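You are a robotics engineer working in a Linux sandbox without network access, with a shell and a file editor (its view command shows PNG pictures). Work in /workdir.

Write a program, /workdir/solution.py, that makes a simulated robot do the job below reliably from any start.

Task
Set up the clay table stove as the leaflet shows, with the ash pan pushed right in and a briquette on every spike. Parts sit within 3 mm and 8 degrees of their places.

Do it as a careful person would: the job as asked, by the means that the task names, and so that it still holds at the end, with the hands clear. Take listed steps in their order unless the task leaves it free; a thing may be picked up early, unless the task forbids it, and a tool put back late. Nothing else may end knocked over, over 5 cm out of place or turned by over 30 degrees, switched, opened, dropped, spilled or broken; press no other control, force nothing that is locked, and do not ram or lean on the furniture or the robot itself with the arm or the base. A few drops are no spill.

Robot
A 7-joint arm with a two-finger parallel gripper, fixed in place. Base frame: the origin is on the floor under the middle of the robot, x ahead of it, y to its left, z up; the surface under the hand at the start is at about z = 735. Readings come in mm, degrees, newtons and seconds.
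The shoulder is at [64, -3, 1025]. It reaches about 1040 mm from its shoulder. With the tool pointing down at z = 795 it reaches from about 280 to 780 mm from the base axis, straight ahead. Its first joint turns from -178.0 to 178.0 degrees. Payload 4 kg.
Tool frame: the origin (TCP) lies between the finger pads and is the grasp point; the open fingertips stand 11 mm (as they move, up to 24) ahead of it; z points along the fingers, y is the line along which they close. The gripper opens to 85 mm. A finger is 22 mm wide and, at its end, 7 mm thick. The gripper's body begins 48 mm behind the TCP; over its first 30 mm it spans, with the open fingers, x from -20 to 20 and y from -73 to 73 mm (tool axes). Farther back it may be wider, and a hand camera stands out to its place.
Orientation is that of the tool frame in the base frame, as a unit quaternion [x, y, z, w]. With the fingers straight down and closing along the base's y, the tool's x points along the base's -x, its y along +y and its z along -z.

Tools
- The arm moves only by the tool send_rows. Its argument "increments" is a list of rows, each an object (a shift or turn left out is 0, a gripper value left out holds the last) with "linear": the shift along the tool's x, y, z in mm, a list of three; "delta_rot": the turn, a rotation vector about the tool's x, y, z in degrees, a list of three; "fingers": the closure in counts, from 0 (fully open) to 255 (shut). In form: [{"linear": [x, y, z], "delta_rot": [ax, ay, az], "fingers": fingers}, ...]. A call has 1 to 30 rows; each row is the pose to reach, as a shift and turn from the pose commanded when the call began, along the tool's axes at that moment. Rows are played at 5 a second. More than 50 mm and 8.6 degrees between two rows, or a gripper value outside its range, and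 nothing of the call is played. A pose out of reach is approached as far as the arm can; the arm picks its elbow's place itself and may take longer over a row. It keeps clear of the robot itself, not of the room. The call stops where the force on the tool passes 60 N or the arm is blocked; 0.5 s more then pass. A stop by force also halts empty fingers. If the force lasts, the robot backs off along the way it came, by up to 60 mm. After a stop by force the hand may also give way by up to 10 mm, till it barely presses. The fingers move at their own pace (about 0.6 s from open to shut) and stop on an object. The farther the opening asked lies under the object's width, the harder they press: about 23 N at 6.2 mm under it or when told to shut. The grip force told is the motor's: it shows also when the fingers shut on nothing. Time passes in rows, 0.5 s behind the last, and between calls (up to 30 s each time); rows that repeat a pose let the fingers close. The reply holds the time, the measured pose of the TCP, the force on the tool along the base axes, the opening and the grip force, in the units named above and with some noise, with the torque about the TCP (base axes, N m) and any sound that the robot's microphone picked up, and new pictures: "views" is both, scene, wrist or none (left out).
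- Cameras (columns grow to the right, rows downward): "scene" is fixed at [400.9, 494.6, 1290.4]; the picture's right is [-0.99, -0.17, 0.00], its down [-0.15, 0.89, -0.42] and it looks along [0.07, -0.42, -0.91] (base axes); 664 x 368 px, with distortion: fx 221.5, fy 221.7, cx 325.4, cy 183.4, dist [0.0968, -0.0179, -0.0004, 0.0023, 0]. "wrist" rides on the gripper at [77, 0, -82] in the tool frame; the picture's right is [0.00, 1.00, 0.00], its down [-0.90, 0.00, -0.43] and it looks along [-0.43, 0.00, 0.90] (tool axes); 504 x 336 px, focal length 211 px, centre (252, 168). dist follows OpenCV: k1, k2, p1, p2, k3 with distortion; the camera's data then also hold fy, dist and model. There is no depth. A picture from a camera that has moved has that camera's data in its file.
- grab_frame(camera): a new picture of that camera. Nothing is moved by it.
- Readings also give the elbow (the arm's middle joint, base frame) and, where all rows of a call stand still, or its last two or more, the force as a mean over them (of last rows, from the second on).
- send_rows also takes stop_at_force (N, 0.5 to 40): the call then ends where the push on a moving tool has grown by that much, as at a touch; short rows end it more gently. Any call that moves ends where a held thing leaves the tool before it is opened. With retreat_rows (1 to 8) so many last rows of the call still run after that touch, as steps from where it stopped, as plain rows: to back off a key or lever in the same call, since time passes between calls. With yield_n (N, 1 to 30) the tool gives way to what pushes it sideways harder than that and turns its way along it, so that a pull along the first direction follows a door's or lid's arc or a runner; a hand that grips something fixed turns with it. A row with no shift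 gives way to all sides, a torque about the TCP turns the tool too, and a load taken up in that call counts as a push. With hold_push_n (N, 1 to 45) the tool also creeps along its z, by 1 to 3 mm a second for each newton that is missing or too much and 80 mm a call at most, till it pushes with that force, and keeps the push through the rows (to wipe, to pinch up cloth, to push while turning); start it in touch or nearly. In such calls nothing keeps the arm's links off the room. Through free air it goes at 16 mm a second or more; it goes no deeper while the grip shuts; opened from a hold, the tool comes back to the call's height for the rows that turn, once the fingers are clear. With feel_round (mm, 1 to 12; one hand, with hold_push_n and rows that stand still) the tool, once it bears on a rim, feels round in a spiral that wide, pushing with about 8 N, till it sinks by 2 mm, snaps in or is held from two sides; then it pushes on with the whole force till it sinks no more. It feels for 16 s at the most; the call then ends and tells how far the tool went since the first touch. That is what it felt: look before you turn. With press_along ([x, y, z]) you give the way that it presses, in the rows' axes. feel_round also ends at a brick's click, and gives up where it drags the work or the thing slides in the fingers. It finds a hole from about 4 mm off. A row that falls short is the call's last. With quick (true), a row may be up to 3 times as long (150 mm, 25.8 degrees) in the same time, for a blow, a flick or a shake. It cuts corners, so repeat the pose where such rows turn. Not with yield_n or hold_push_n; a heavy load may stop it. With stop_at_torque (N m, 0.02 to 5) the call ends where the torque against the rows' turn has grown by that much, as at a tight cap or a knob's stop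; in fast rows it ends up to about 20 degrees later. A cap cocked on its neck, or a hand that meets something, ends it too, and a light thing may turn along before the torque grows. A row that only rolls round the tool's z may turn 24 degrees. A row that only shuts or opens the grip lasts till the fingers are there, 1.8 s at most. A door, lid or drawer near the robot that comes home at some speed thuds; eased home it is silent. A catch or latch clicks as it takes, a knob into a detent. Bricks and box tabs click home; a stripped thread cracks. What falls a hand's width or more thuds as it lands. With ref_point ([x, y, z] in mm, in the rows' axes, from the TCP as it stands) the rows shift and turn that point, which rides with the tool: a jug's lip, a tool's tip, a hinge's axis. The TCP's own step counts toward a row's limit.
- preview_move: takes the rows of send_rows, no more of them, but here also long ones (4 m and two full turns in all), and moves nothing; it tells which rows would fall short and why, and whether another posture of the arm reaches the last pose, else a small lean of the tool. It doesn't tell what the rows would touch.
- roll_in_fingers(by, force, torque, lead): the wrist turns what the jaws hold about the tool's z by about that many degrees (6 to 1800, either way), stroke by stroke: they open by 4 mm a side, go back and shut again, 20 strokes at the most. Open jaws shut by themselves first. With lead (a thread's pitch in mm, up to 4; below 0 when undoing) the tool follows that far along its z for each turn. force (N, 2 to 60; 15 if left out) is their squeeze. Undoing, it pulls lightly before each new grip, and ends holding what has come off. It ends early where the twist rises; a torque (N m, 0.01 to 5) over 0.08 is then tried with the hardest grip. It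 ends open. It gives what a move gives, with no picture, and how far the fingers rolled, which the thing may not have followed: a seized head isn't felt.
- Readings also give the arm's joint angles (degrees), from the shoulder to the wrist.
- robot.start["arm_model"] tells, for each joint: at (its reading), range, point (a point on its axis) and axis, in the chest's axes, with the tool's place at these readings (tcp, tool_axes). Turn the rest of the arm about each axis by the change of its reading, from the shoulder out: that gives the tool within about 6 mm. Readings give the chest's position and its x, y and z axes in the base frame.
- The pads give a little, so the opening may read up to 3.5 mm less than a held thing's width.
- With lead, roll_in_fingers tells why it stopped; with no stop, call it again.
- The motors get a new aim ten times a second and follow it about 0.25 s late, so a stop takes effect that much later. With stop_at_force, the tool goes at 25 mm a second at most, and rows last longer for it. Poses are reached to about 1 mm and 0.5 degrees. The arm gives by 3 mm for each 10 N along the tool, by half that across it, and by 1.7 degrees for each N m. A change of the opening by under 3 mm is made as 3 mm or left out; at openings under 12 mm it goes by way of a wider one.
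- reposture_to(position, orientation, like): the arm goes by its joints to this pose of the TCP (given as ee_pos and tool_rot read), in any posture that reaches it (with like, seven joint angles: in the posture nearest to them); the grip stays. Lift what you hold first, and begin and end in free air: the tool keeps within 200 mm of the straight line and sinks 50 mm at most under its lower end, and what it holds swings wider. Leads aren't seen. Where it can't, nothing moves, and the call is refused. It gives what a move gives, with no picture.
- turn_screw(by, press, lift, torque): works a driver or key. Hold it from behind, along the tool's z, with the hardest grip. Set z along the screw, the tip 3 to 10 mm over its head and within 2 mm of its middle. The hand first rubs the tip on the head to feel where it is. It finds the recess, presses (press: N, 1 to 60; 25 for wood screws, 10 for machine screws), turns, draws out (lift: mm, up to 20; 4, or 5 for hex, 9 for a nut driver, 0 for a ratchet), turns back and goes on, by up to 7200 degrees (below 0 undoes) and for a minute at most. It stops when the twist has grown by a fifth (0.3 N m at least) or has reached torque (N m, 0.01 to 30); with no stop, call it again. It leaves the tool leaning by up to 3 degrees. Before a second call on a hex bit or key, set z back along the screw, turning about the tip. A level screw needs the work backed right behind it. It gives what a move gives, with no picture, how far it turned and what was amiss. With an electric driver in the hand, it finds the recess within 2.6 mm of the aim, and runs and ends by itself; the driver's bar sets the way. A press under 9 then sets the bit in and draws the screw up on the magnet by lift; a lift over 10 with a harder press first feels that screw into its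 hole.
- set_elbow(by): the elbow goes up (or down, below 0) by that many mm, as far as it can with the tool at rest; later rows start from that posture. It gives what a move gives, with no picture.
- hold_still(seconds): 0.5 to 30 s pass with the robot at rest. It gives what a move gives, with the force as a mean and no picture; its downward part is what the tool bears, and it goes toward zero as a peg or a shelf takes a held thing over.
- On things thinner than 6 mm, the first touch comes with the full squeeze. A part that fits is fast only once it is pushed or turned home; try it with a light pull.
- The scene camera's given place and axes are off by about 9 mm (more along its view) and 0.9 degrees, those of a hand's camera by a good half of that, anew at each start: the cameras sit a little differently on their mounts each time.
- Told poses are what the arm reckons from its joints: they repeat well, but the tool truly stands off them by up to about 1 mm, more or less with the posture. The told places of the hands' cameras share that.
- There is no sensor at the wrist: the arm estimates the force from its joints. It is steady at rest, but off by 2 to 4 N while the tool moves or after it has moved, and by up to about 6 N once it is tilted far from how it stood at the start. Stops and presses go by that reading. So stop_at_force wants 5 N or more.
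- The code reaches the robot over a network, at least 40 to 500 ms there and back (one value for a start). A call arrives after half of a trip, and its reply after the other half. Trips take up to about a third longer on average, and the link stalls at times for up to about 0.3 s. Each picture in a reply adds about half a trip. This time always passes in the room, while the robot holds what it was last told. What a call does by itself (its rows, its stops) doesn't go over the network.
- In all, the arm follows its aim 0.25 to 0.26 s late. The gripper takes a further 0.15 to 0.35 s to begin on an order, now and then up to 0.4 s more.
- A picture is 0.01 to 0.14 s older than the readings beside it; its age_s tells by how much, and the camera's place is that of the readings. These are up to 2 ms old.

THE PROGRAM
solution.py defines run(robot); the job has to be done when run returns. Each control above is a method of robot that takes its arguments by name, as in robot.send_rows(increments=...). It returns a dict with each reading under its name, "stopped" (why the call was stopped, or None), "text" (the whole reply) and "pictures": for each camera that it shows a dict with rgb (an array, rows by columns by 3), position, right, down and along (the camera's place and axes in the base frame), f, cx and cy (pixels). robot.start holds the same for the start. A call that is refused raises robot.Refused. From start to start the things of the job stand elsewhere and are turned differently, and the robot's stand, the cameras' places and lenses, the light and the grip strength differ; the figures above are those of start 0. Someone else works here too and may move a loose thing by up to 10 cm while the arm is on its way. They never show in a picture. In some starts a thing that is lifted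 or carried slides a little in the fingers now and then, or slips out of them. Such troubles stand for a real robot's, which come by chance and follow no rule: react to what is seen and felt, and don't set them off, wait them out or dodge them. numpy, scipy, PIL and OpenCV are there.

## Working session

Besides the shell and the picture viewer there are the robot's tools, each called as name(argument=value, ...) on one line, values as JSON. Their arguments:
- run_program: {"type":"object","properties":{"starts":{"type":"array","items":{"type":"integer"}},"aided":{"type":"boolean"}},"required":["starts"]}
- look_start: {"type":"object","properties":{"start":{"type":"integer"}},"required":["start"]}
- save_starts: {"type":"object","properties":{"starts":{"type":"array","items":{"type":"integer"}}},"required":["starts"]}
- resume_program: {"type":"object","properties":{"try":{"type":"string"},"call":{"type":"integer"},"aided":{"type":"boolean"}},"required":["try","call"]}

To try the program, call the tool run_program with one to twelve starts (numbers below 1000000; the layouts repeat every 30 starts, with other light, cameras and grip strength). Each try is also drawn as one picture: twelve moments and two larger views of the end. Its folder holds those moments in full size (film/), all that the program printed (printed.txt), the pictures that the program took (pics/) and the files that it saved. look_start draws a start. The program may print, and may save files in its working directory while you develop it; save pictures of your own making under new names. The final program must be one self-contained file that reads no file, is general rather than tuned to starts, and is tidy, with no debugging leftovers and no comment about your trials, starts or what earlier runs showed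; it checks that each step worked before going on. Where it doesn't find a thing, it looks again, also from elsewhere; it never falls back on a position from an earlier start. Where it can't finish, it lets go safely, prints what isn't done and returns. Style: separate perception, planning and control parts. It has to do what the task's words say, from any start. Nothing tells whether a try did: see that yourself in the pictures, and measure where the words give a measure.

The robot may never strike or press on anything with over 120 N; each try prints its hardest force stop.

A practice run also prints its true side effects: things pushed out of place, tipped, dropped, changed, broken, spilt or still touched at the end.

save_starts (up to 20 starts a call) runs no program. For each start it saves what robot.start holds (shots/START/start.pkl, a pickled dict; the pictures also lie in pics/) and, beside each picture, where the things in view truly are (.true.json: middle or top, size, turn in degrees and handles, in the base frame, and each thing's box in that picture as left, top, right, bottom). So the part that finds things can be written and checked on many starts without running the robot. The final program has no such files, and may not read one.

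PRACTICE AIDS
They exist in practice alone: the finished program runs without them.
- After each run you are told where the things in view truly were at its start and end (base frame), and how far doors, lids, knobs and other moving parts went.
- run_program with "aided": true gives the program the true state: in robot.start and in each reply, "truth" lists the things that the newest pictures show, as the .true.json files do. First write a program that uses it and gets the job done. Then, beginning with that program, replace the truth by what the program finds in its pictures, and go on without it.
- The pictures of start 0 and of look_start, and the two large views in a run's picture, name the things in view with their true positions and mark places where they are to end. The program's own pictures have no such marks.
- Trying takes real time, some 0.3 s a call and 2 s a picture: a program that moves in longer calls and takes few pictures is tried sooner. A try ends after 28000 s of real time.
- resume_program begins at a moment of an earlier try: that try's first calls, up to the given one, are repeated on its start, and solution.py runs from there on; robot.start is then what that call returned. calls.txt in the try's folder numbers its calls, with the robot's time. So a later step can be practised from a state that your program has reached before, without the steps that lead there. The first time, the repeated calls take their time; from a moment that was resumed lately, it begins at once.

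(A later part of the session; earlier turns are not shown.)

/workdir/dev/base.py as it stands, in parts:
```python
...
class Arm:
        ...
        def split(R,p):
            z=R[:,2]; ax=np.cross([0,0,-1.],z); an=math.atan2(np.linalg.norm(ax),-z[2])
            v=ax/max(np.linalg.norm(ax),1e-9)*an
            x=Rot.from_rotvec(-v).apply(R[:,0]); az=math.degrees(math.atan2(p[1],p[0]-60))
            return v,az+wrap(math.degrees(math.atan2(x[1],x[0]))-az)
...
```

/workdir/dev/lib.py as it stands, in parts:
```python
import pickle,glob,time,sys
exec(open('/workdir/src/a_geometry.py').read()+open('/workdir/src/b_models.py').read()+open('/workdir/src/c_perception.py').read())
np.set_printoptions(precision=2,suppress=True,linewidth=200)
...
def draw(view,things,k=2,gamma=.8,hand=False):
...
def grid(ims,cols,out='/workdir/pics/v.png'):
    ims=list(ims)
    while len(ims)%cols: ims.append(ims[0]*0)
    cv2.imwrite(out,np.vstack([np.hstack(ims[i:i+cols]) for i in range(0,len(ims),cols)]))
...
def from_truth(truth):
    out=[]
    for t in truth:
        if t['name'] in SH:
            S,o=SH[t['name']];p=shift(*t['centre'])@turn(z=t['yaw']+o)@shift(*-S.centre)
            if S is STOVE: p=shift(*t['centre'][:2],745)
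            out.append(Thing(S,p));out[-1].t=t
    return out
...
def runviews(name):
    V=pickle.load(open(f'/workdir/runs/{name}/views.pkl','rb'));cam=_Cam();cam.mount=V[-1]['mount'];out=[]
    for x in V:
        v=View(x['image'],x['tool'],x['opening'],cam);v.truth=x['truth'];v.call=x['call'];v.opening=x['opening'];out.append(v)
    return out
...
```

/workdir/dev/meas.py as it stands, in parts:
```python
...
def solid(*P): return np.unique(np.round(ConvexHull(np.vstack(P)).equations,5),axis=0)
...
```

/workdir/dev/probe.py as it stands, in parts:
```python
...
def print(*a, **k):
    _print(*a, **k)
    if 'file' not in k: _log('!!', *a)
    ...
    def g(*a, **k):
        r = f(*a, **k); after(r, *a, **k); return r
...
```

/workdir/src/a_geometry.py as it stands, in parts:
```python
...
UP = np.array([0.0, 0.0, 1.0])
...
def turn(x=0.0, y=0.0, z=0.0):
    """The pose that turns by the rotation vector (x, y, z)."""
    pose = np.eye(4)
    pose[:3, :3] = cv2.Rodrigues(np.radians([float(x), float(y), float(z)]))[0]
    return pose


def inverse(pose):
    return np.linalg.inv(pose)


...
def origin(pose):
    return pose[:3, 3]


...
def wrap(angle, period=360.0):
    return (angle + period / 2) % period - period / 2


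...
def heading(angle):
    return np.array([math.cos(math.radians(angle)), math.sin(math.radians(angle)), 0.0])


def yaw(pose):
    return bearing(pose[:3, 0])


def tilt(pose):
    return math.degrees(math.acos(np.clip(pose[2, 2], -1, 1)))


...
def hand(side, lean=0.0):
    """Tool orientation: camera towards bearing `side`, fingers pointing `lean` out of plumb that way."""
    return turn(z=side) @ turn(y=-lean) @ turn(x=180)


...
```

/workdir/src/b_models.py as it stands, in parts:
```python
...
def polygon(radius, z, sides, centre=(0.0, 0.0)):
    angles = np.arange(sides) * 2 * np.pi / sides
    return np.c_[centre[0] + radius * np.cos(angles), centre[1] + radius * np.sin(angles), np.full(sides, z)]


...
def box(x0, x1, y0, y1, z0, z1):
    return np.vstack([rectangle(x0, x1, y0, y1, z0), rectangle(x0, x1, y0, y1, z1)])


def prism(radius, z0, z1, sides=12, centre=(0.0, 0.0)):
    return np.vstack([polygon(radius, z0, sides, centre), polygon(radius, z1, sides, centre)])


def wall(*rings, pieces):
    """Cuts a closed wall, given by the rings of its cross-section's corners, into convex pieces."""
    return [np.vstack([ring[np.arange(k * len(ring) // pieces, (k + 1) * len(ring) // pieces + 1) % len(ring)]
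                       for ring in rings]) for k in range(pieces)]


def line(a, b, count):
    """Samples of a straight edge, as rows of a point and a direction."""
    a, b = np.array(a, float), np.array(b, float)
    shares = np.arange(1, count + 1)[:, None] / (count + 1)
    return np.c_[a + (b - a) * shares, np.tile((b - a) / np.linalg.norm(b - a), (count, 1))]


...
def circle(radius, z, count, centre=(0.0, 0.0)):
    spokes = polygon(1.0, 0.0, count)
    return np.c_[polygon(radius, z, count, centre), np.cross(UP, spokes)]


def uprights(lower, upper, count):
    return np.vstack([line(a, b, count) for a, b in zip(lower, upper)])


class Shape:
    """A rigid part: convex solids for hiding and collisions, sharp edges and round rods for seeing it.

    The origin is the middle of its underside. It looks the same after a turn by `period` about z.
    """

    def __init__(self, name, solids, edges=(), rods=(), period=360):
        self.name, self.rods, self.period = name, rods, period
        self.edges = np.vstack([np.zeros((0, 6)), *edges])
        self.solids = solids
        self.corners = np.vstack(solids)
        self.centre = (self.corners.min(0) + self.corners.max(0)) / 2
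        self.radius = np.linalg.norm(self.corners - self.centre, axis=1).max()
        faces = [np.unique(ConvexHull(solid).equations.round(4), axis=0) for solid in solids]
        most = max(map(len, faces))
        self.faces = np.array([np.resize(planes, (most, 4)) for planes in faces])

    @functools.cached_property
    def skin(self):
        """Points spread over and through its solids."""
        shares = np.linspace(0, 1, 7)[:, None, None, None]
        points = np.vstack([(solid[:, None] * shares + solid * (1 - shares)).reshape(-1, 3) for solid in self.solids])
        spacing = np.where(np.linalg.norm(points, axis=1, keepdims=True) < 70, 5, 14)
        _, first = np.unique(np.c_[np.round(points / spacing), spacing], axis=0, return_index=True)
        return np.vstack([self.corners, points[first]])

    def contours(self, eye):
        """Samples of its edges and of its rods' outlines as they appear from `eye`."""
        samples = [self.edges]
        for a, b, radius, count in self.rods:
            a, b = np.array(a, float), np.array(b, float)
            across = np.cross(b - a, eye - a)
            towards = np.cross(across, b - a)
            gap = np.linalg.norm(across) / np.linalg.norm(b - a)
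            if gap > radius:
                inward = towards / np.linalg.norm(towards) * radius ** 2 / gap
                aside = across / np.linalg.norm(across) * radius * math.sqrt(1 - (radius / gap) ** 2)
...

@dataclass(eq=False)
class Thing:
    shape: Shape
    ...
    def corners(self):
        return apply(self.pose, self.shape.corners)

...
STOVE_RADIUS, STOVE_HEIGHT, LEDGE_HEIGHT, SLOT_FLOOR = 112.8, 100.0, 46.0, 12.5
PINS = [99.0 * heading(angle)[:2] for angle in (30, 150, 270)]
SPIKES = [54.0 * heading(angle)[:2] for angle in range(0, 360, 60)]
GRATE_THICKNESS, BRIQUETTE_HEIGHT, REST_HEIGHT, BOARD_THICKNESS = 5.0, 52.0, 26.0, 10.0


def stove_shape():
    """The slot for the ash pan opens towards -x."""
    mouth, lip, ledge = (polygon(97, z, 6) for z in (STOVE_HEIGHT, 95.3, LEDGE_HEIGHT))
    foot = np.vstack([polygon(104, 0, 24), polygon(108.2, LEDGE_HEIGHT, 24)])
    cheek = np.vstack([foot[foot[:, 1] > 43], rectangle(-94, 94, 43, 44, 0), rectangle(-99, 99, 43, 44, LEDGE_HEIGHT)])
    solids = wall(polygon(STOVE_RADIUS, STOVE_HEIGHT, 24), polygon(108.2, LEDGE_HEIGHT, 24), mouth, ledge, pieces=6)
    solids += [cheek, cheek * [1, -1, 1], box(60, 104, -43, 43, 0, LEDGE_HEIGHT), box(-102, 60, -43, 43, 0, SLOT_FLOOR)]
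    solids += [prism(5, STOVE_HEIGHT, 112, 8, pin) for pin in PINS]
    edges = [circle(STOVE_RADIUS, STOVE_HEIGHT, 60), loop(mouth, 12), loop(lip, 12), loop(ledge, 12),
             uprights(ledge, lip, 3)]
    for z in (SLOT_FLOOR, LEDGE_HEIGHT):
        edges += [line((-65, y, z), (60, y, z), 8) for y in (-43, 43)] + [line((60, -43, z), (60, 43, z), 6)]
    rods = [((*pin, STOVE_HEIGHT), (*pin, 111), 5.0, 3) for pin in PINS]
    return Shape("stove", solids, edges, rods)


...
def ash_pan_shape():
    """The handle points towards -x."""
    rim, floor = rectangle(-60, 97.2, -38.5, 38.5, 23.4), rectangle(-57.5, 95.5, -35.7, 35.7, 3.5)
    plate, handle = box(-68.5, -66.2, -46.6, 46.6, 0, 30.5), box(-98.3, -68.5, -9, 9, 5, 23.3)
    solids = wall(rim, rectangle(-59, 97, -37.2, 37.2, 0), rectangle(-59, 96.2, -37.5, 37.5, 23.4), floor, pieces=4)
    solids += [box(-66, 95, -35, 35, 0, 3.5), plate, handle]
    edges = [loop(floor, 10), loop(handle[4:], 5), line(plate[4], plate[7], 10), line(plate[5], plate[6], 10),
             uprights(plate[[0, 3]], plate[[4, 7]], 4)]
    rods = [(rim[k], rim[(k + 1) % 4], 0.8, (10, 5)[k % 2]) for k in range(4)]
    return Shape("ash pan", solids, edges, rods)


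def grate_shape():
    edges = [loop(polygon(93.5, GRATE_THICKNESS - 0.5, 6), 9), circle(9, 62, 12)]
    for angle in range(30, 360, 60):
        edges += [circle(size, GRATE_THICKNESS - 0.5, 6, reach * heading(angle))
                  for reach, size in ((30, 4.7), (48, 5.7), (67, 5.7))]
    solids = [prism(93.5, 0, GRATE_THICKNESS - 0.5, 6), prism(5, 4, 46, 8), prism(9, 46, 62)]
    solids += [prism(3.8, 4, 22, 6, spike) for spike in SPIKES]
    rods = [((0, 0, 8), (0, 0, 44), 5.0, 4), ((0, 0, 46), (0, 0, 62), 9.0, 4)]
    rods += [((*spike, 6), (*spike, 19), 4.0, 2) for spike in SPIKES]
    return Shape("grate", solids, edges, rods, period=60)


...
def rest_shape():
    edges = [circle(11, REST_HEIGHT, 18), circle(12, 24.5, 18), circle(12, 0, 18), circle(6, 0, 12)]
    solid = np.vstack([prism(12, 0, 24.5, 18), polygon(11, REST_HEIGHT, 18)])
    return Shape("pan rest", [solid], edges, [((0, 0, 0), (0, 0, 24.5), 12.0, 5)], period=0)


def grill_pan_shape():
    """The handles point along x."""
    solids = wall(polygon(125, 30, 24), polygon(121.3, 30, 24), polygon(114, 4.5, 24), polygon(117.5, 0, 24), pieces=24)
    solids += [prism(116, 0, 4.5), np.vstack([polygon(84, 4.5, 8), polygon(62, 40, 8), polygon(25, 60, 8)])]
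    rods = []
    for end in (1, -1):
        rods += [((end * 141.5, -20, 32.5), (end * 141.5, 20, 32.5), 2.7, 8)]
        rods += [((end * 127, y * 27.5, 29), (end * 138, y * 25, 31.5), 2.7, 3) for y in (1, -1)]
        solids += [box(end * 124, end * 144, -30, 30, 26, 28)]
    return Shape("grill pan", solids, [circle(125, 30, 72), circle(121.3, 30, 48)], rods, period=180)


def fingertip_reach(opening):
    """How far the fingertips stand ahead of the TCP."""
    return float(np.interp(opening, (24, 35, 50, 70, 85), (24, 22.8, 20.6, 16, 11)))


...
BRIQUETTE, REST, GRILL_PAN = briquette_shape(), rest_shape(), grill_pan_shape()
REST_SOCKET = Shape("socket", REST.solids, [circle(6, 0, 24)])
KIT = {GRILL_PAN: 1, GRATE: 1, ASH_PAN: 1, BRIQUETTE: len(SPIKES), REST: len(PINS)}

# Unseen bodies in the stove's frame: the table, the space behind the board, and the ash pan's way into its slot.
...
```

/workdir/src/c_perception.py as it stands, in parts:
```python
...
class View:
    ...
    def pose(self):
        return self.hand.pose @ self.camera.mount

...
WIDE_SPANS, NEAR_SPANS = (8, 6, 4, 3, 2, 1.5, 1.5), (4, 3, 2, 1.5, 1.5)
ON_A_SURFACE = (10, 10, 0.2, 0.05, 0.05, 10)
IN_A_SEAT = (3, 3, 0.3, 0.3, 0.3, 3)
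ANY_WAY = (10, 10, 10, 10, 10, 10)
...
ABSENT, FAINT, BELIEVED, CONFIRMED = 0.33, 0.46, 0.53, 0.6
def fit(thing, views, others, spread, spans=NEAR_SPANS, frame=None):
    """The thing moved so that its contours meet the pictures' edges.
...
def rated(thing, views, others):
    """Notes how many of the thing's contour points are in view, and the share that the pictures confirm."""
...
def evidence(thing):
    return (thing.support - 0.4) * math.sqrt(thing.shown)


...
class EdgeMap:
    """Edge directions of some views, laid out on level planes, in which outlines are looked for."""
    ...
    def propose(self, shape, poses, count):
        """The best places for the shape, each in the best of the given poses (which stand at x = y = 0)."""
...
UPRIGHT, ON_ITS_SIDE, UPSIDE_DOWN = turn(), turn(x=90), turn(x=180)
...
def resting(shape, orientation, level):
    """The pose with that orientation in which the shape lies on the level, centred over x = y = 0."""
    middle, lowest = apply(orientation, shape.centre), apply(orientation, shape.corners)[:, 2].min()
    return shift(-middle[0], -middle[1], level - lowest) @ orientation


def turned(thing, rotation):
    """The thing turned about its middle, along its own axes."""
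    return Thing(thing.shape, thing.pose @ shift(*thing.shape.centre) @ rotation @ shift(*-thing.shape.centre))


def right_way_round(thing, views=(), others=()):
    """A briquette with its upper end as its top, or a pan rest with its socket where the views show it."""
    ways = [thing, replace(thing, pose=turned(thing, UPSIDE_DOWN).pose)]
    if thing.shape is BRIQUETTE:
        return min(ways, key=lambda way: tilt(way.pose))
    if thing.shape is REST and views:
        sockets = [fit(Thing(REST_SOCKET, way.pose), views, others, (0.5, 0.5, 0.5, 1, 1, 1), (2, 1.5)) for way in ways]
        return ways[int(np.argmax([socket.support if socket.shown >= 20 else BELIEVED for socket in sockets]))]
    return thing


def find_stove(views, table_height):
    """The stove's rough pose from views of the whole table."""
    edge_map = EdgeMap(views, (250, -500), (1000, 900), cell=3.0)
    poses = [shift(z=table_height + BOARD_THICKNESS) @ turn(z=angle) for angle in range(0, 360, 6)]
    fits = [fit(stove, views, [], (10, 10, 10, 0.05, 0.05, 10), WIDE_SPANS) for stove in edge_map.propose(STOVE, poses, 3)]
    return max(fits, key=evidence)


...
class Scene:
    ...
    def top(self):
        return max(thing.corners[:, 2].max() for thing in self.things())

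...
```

View /workdir/pics/v.png

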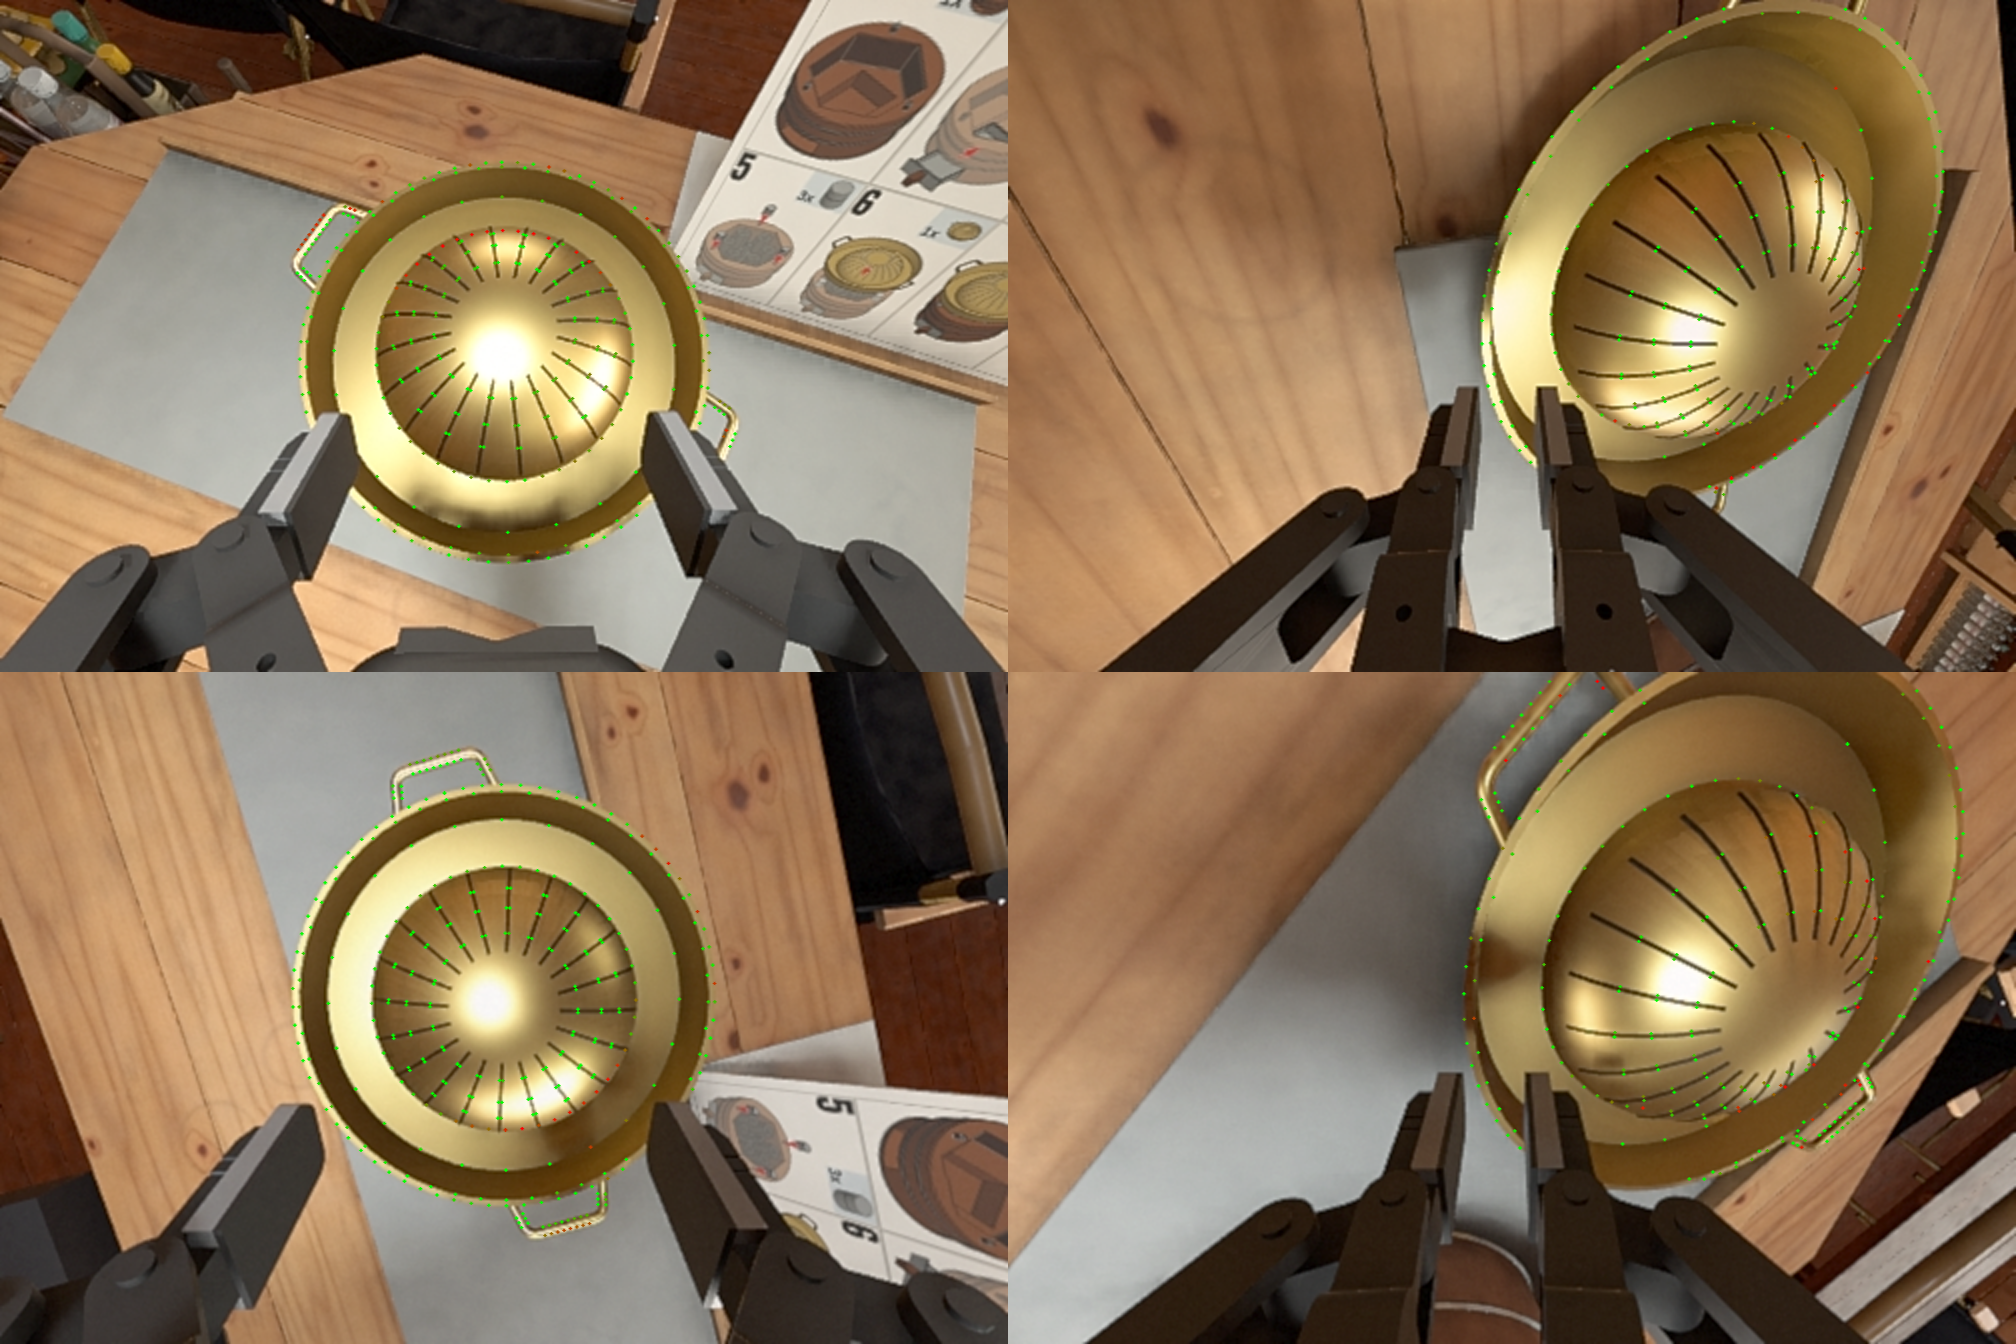

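```bash
cd /workdir && python - <<'E'
import re
p='src/b_models.py';s=open(p).read()
old=s[s.index('def uprights('):s.index('@dataclass(eq=False)\nclass Thing')]
new='''def uprights(lower, upper, count):
    return np.vstack([line(a, b, count) for a, b in zip(lower, upper)])


def rod(a, b, radius, count):
    """Samples of a round rod, as rows of a point, a direction and the radius."""
    return np.c_[line(a, b, count), np.full(count, radius)]


class Shape:
    """A rigid part: convex solids for hiding and collisions, sharp edges and round rods for seeing it.

    The origin is the middle of its underside. It looks the same after a turn by `period` about z.
    """

    def __init__(self, name, solids, edges=(), rods=(), period=360):
        self.name, self.solids, self.period = name, solids, period
        self.edges = np.vstack([np.zeros((0, 6)), *edges])
        self.rods = np.vstack([np.zeros((0, 7)), *rods])
        self.corners = np.vstack(solids)
        self.centre = (self.corners.min(0) + self.corners.max(0)) / 2
        self.radius = np.linalg.norm(self.corners - self.centre, axis=1).max()
        faces = [np.unique(ConvexHull(solid).equations.round(4), axis=0) for solid in solids]
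        self.faces = np.vstack(faces)
        self.first_faces = np.cumsum([0, *map(len, faces[:-1])])

    @functools.cached_property
    def skin(self):
        """Points spread over and through its solids."""
        shares = np.linspace(0, 1, 7)[:, None, None, None]
        points = np.vstack([(solid[:, None] * shares + solid * (1 - shares)).reshape(-1, 3) for solid in self.solids])
        spacing = np.where(np.linalg.norm(points, axis=1, keepdims=True) < 70, 5, 14)
        _, first = np.unique(np.c_[np.round(points / spacing), spacing], axis=0, return_index=True)
        return np.vstack([self.corners, points[first]])

    def contours(self, eye):
        """Samples of its edges and of its rods' outlines as they appear from `eye`."""
        points, directions, radii = np.split(self.rods, (3, 6), axis=1)
        across = np.cross(directions, eye - points)
        ratios = radii / np.linalg.norm(across, axis=1, keepdims=True).clip(radii)
        middles = points + np.cross(across, directions) * ratios ** 2
        aside = across * ratios * np.sqrt(1 - ratios ** 2)
        outlines = [np.c_[middles + side * aside, directions][ratios[:, 0] < 1] for side in (1, -1)]
        return np.vstack([self.edges, *outlines])

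    def _heights(self, points):
        return self.faces[:, :3] @ points.T + self.faces[:, 3:]

    def hides(self, points, eye, shrink):
        """Which lines of sight pass through it, made smaller by `shrink` all round."""
        climb = self.faces[:, :3] @ (eye - points).T
        crossing = -(self._heights(points) + shrink) / np.where(np.abs(climb) < 1e-9, 1e-9, climb)
        enter = np.maximum.reduceat(np.where(climb < 0, crossing, 0.0), self.first_faces).clip(0, None)
        leave = np.minimum.reduceat(np.where(climb >= 0, crossing, 1.0), self.first_faces).clip(None, 1)
        return (enter < leave).any(0)

    def gaps(self, points):
        """A lower bound on each point's distance from it, below zero inside."""
        return np.maximum.reduceat(self._heights(points), self.first_faces).min(0)


'''
s=s.replace(old,new)
s=s.replace("rods = [((*pin, STOVE_HEIGHT), (*pin, 111), 5.0, 3) for pin in PINS]","rods = [rod((*pin, STOVE_HEIGHT), (*pin, 111), 5.0, 3) for pin in PINS]")
s=s.replace("rods = [(rim[k], rim[(k + 1) % 4], 0.8, (10, 5)[k % 2]) for k in range(4)]","rods = [rod(rim[k], rim[(k + 1) % 4], 0.8, (10, 5)[k % 2]) for k in range(4)]")
s=s.replace("rods = [((0, 0, 8), (0, 0, 44), 5.0, 4), ((0, 0, 46), (0, 0, 62), 9.0, 4)]","rods = [rod((0, 0, 8), (0, 0, 44), 5.0, 4), rod((0, 0, 46), (0, 0, 62), 9.0, 4)]")
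s=s.replace("rods += [((*spike, 6), (*spike, 19), 4.0, 2) for spike in SPIKES]","rods += [rod((*spike, 6), (*spike, 19), 4.0, 2) for spike in SPIKES]")
s=s.replace("[((0, 0, 0), (0, 0, 24.5), 12.0, 5)], period=0)","[rod((0, 0, 0), (0, 0, 24.5), 12.0, 5)], period=0)")
old=s[s.index('def grill_pan_shape'):s.index('def fingertip_reach')]
new='''def dome_height(radius):
    return 3.5 + 57 * math.sqrt(1 - (radius / 86) ** 2)


def handle_rods():
    bars = [rod((end * 141.5, -18, 33), (end * 141.5, 18, 33), 2.8, 8) for end in (1, -1)]
    return bars + [rod((end * 127, side * 27.3, 28), (end * 138, side * 24, 32), 2.8, 3)
                   for end in (1, -1) for side in (1, -1)]


def grill_pan_shape():
    """The handles point along x. The slots in the dome look like thin dark rods."""
    solids = wall(polygon(125, 30, 24), polygon(121.3, 30, 24), polygon(116, 3.5, 24), polygon(118, 0, 24), pieces=24)
    solids += [prism(116, 0, 3), np.vstack([polygon(radius, dome_height(radius) - 1, 16) for radius in (85, 72, 52, 20)])]
    solids += [box(end * 124, end * 144, -30, 30, 26, 28) for end in (1, -1)]
    edges = [circle(125, 30, 72), circle(121.3, 30, 48), circle(114.9, 3.5, 48), circle(85.4, 6.5, 48)]
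    slots = [rod(*(radius * heading(angle) + dome_height(radius) * UP for radius in (middle - 3, middle + 3)), 0.95, 1)
             for angle in range(0, 360, SLOT_PITCH) for middle in (40, 54, 66)]
    return Shape("grill pan", solids, edges, handle_rods() + slots, period=180)


'''
s=s.replace(old,new)
s=s.replace("GRATE_THICKNESS, BRIQUETTE_HEIGHT, REST_HEIGHT, BOARD_THICKNESS = 5.0, 52.0, 26.0, 10.0\n","GRATE_THICKNESS, BRIQUETTE_HEIGHT, REST_HEIGHT, BOARD_THICKNESS = 5.0, 52.0, 26.0, 10.0\nSLOT_PITCH = 18\n")
s=s.replace('REST_SOCKET = Shape("socket", REST.solids, [circle(6, 0, 24)])\n','REST_SOCKET = Shape("socket", REST.solids, [circle(6, 0, 24)])\nPAN_HANDLES = Shape("handles", GRILL_PAN.solids, rods=handle_rods())\n')
open(p,'w').write(s)

p='src/c_perception.py';s=open(p).read()
old=s[s.index('def right_way_round'):s.index('def find_stove')]
new='''def standing(thing):
    """A briquette, which is alike at both ends, with its upper end as its top."""
    if thing.shape is BRIQUETTE and tilt(thing.pose) > 90:
        return replace(thing, pose=turned(thing, UPSIDE_DOWN).pose)
    return thing


def with_socket_found(rest, views, others):
    """The pan rest with its socket at the end where the views show it."""
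    ways = [rest, replace(rest, pose=turned(rest, UPSIDE_DOWN).pose)]
    sockets = [fit(Thing(REST_SOCKET, way.pose), views, others, (0.5, 0.5, 0.5, 1, 1, 1), (2, 1.5)) for way in ways]
    return ways[int(np.argmax([socket.support if socket.shown >= 20 else BELIEVED for socket in sockets]))]


def with_handles_found(pan, views, others):
    """The grill pan, turned until the slots in its dome meet the pictures, then slot by slot until its handles do."""
    starts = [turned(pan, turn(z=share * SLOT_PITCH)) for share in (0, 1 / 3, -1 / 3)]
    pan = max((fit(start, views, others, IN_A_SEAT) for start in starts), key=evidence)
    ways = [turned(pan, turn(z=angle)) for angle in range(0, 180, SLOT_PITCH)]
    best = max(ways, key=lambda way: evidence(rated(Thing(PAN_HANDLES, way.pose), views, others)))
    return rated(best, views, others)


'''
s=s.replace(old,new)
open(p,'w').write(s)
E
grep -n right_way_round src/*.py dev/*.py
cd dev && cat > r4.py <<'E'
from lib import *
import re
for r in ('020_start37','020_start38','020_start50','020_start36','020_start55','019_start89','019_start55','020_start32','020_start39','020_start31'):
    V=runviews(r);log=open(f'/workdir/runs/{r}/log.txt').read()
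    f=re.findall(r'follow v(\d+) \w+ grill',log);s=re.findall(r'seated v(\d+) grill',log);h=re.findall(r'in hand v(\d+) grill',log)
    t0=time.time()
    T=[t for v in V[:10] for t in from_truth(v.truth) if t.shape is GRILL_PAN][0]
    em=EdgeMap(V[:10],(250,-500),(1000,900))
    P=em.propose(GRILL_PAN,[resting(GRILL_PAN,UPRIGHT,745)],2)
    for p in P[:1]:
        p=fit(p,V[:10],[],ON_A_SURFACE);q=with_handles_found(p,V[:10],[])
        print(r,'survey',round(p.support,2),round(q.support,2),q.centre-T.centre,round(wrap(yaw(q.pose)-yaw(T.pose),180),1),[round(rated(Thing(PAN_HANDLES,q.pose@turn(z=a)),V[:10],[]).support,2) for a in range(0,180,18)],round(time.time()-t0,1))
    if not s: continue
    n=int(s[-1]);T=[t for t in from_truth(V[n].truth) if t.shape is GRILL_PAN][0]
    q=with_handles_found(turned(T,turn(z=10)),V[n-2:n+1],[]);print('   seated',round(q.support,2),q.centre-T.centre,round(wrap(yaw(q.pose)-yaw(T.pose),180),1),[round(rated(Thing(PAN_HANDLES,q.pose@turn(z=a)),V[n-2:n+1],[]).support,2) for a in range(0,180,18)])
    for n in map(int,h):
        T=[t for t in from_truth(V[n].truth) if t.shape is GRILL_PAN][0]
        q=fit(T,[V[n]],[],ANY_WAY,WIDE_SPANS);g=inverse(V[n].hand.pose)@q.pose
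        print('   hand',n,round(q.support,2),q.centre-T.centre,round(wrap(yaw(q.pose)-yaw(T.pose),180),1),'tilt',round(tilt(q.pose),1),T.t['tilt'],'in tool',origin(g),g[:3,2]*57.3)
E
python r4.py
```

```text
src/c_perception.py:395:                    self.loose.append(right_way_round(thing))
src/c_perception.py:412:            self.loose.append(right_way_round(found, views, others))
src/e_control.py:356:        self.scene.loose.append(right_way_round(Thing(thing.shape, plan.goal)))
dev/plan1.py:31:            c[0].pose=right_way_round(Thing(c[0].shape,p.goal)).pose
020_start37 survey 0.78 0.82 [-0.19 -0.21 -1.18] 0.3 [0.57, 0.25, 0.3, 0.17, 0.23, 0.23, 0.21, 0.19, 0.26, 0.34] 0.8
   seated 0.87 [-0.39  0.13 -1.06] -0.2 [0.69, 0.08, 0.13, 0.27, 0.36, 0.28, 0.3, 0.28, 0.22, 0.19]
   hand 105 0.66 [-0.45  0.32 -0.13] -0.0 tilt 0.8 1 in tool [ -6.95 108.01  60.59] [ -0.05  16.52 -54.87]
   hand 106 0.66 [-0.08 -0.16 -0.74] -0.2 tilt 2.3 2 in tool [ -6.95 108.    60.58] [ -0.05  16.5  -54.87]
   hand 111 0.63 [ 0.23  0.71 -1.13] 0.1 tilt 1.8 2 in tool [ -4.7  107.76  61.21] [  0.09  16.65 -54.83]
   hand 112 0.62 [ 0.43  1.32 -0.8 ] -0.3 tilt 2.0 2 in tool [ -4.74 108.01  61.16] [  0.27  16.56 -54.85]
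020_start38 survey 0.85 0.85 [-0.45  0.03 -0.56] -0.0 [0.6, 0.29, 0.17, 0.19, 0.23, 0.26, 0.2, 0.23, 0.14, 0.23] 0.8
   seated 0.86 [-0.47  0.55 -0.64] -0.2 [0.67, 0.08, 0.19, 0.27, 0.23, 0.24, 0.21, 0.18, 0.16, 0.12]
   hand 62 0.42 [-0.07  0.84 -0.04] 0.2 tilt 1.4 5 in tool [  0.73 107.37  68.88] [  0.02  16.7  -54.81]
   hand 63 0.52 [ 0.35 -1.3   0.27] 0.2 tilt 0.9 3 in tool [ -1.31 109.49  66.04] [  1.72  17.13 -54.65]
020_start50 survey 0.85 0.85 [-0.38  0.94 -1.28] -0.0 [0.69, 0.35, 0.17, 0.23, 0.3, 0.25, 0.23, 0.24, 0.11, 0.28] 0.8
   seated 0.89 [ 0.06  0.29 -0.89] -0.1 [0.69, 0.1, 0.17, 0.29, 0.3, 0.37, 0.27, 0.15, 0.18, 0.15]
   hand 62 0.64 [0.2  0.55 0.03] 0.2 tilt 1.5 2 in tool [ -0.28 108.86  61.23] [  0.38  16.86 -54.76]
   hand 63 0.61 [ 0.78 -0.07  0.66] 0.5 tilt 1.4 2 in tool [ -0.9  111.37  60.63] [  0.85  15.01 -55.29]
   hand 68 0.61 [-0.17  0.05 -0.09] 0.3 tilt 1.2 1 in tool [  1.23 109.15  61.62] [  0.34  16.6  -54.84]
   hand 69 0.6 [0.43 0.48 1.15] 0.1 tilt 1.4 2 in tool [  1.01 110.32  61.55] [  0.51  15.77 -55.08]
   hand 74 0.65 [-0.39  0.71 -0.13] 0.5 tilt 1.2 1 in tool [  0.69 109.23  60.22] [ -0.1   16.51 -54.87]
   hand 75 0.62 [-0.07  0.25 -0.37] -0.1 tilt 1.8 2 in tool [  0.37 109.03  59.92] [  0.29  16.73 -54.8 ]
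020_start36 survey 0.82 0.83 [ 0.73  0.38 -1.57] -0.1 [0.65, 0.23, 0.12, 0.18, 0.29, 0.23, 0.28, 0.26, 0.14, 0.22] 0.8
   seated 0.87 [ 0.05  0.22 -1.51] 0.2 [0.7, 0.12, 0.17, 0.33, 0.27, 0.2, 0.22, 0.17, 0.17, 0.12]
   hand 75 0.59 [ 0.32 -0.05 -0.47] -0.1 tilt 1.1 2 in tool [  0.27 109.9   60.37] [  0.77  15.83 -55.06]
   hand 76 0.54 [ 0.35 -0.74  0.59] -0.2 tilt 2.1 3 in tool [ -0.48 111.78  59.65] [  1.3   14.41 -55.44]
   hand 81 0.62 [ 0.37  0.91 -0.51] 0.2 tilt 1.0 2 in tool [  0.1  109.14  60.54] [  0.78  16.31 -54.93]
   hand 82 0.6 [ 0.1   0.34 -0.38] 0.1 tilt 1.8 2 in tool [  0.61 109.09  61.17] [  0.52  16.52 -54.87]
   hand 87 0.62 [ 0.64  1.07 -0.71] -0.2 tilt 1.1 1 in tool [  0.26 109.06  60.91] [  0.4   16.56 -54.85]
   hand 88 0.61 [ 0.09 -0.08 -0.18] -0.1 tilt 0.4 1 in tool [ -0.52 109.63  60.38] [  0.95  16.06 -55.  ]
   hand 93 0.6 [-0.18  0.28 -1.03] 0.1 tilt 1.1 1 in tool [ -0.34 109.23  60.81] [  0.34  16.39 -54.9 ]
   hand 94 0.6 [-0.2   0.1  -0.14] -0.2 tilt 0.7 2 in tool [ -1.12 109.61  60.22] [  0.96  16.08 -54.99]
   hand 99 0.6 [-0.13  0.29  0.42] 0.4 tilt 0.9 2 in tool [  0.04 109.65  60.21] [  0.63  15.98 -55.02]
   hand 100 0.61 [-0.09  0.72 -0.33] 0.0 tilt 0.4 1 in tool [  0.03 109.75  60.24] [  0.69  15.96 -55.03]
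020_start55 survey 0.77 0.77 [ 0.05 -0.2  -0.21] -0.2 [0.51, 0.23, 0.13, 0.17, 0.29, 0.23, 0.26, 0.23, 0.1, 0.21] 0.9
   seated 0.85 [-0.6   0.09 -0.39] -0.1 [0.66, 0.11, 0.16, 0.26, 0.23, 0.2, 0.19, 0.1, 0.16, 0.13]
   hand 72 0.61 [-0.42  0.85  0.62] -0.3 tilt 1.2 2 in tool [ -0.48 108.84  60.88] [  0.11  16.78 -54.79]
   hand 73 0.59 [ 0.28 -0.2   1.27] -0.1 tilt 0.8 2 in tool [ -0.86 109.81  60.32] [  0.75  16.17 -54.97]
019_start89 survey 0.83 0.84 [ 0.32  0.23 -2.08] -0.1 [0.61, 0.3, 0.18, 0.2, 0.3, 0.3, 0.26, 0.23, 0.17, 0.25] 0.9
   seated 0.77 [ 0.44 -0.13 -1.35] -0.4 [0.47, 0.15, 0.21, 0.32, 0.31, 0.32, 0.29, 0.2, 0.17, 0.13]
   hand 88 0.65 [0.34 0.13 0.04] -0.4 tilt 1.1 2 in tool [ -0.44 109.79  70.28] [  1.01  16.3  -54.92]
   hand 89 0.55 [ 0.75  0.48 -0.1 ] 0.6 tilt 1.0 3 in tool [ -0.53 109.47  70.22] [  2.5   16.48 -54.82]
   hand 93 0.68 [ 0.39  0.65 -0.42] -0.4 tilt 0.7 2 in tool [  -0.14 -110.2    61.01] [ -0.06 -16.14 -54.98]
   hand 94 0.67 [-0.4   0.69 -0.69] -0.3 tilt 1.9 2 in tool [  -0.07 -109.71   61.16] [ -0.05 -16.52 -54.87]
019_start55 survey 0.77 0.78 [ 0.51  0.07 -1.78] -0.2 [0.63, 0.2, 0.14, 0.19, 0.28, 0.22, 0.22, 0.21, 0.11, 0.22] 0.8
   seated 0.67 [-0.85 -0.62 -1.09] 0.8 [0.52, 0.15, 0.15, 0.25, 0.21, 0.28, 0.27, 0.2, 0.1, 0.18]
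   hand 122 0.61 [-0.8   0.58 -0.1 ] 0.3 tilt 2.2 2 in tool [ -0.24 108.28  60.39] [  0.8   17.25 -54.64]
   hand 123 0.58 [ 0.71 -0.15 -0.1 ] -0.0 tilt 1.7 2 in tool [  0.69 109.49  61.  ] [ -0.13  16.41 -54.9 ]
020_start32 survey 0.79 0.83 [ 0.65 -0.19 -0.29] -0.1 [0.52, 0.21, 0.2, 0.26, 0.16, 0.22, 0.21, 0.23, 0.29, 0.3] 0.9
020_start39 survey 0.83 0.85 [-0.07  0.5  -2.77] -0.1 [0.65, 0.25, 0.14, 0.19, 0.27, 0.25, 0.28, 0.26, 0.15, 0.29] 0.9
020_start31 survey 0.77 0.77 [-0.42  0.2  -1.32] -0.0 [0.53, 0.26, 0.14, 0.19, 0.22, 0.23, 0.19, 0.15, 0.16, 0.18] 0.8
```

```bash
cd /workdir/dev && cat > r5.py <<'E'
from lib import *
ims=[]
for r,n in (('020_start38',62),('020_start38',63),('020_start36',76),('019_start89',94)):
    V=runviews(r)
    T=[t for t in from_truth(V[n].truth) if t.shape is GRILL_PAN][0]
    fs=[fit(turned(T,turn(x=a,y=b)),[V[n]],[],ANY_WAY,WIDE_SPANS) for a in (-3,0,3) for b in (-3,0,3)]
    for q in sorted(fs,key=evidence)[-3:]:
        g=inverse(V[n].hand.pose)@q.pose
        print('   hand',n,round(q.support,2),q.centre-T.centre,round(wrap(yaw(q.pose)-yaw(T.pose),180),1),'tilt',round(tilt(q.pose),1),T.t['tilt'],'in tool',origin(g),g[:3,2]*57.3)
    ims.append(draw(V[n],[q],2,.8))
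grid(ims,2)
E
python r5.py
```

```text
   hand 62 0.6 [0.48 0.85 0.35] -0.0 tilt 4.3 5 in tool [  1.42 106.47  68.16] [ -0.56  19.43 -53.9 ]
   hand 62 0.61 [0.39 0.94 0.36] -0.1 tilt 4.4 5 in tool [  1.37 106.29  68.09] [ -0.46  19.53 -53.87]
   hand 62 0.62 [0.27 0.98 0.32] -0.1 tilt 4.6 5 in tool [  1.22 106.08  68.06] [ -0.28  19.72 -53.8 ]
   hand 63 0.58 [0.19 0.67 0.18] -0.1 tilt 3.1 3 in tool [  0.9  107.31  65.53] [ -0.1   18.54 -54.22]
   hand 63 0.59 [0.4  0.71 0.31] 0.1 tilt 3.1 3 in tool [  1.16 107.55  65.48] [ -0.25  18.36 -54.28]
   hand 63 0.59 [0.27 0.66 0.24] -0.1 tilt 3.1 3 in tool [  1.01 107.44  65.52] [ -0.21  18.42 -54.26]
   hand 76 0.61 [ 0.29  0.9  -1.36] 0.2 tilt 3.0 3 in tool [  1.25 109.04  60.97] [ -0.09  16.45 -54.89]
   hand 76 0.61 [ 0.3   0.92 -1.38] 0.3 tilt 3.0 3 in tool [  1.29 109.02  60.98] [ -0.12  16.47 -54.88]
   hand 76 0.62 [ 0.51 -0.44  0.01] 0.0 tilt 2.1 3 in tool [ -0.01 111.27  60.13] [  0.96  14.91 -55.32]
   hand 94 0.65 [-0.84 -0.11 -2.01] -0.1 tilt 2.8 2 in tool [   0.52 -107.89   62.  ] [ -0.68 -17.75 -54.48]
   hand 94 0.67 [-0.4   0.69 -0.69] -0.3 tilt 1.9 2 in tool [  -0.07 -109.71   61.16] [ -0.05 -16.52 -54.87]
   hand 94 0.68 [-0.4   0.67 -0.7 ] -0.3 tilt 2.0 2 in tool [  -0.07 -109.67   61.16] [ -0.02 -16.56 -54.86]
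```

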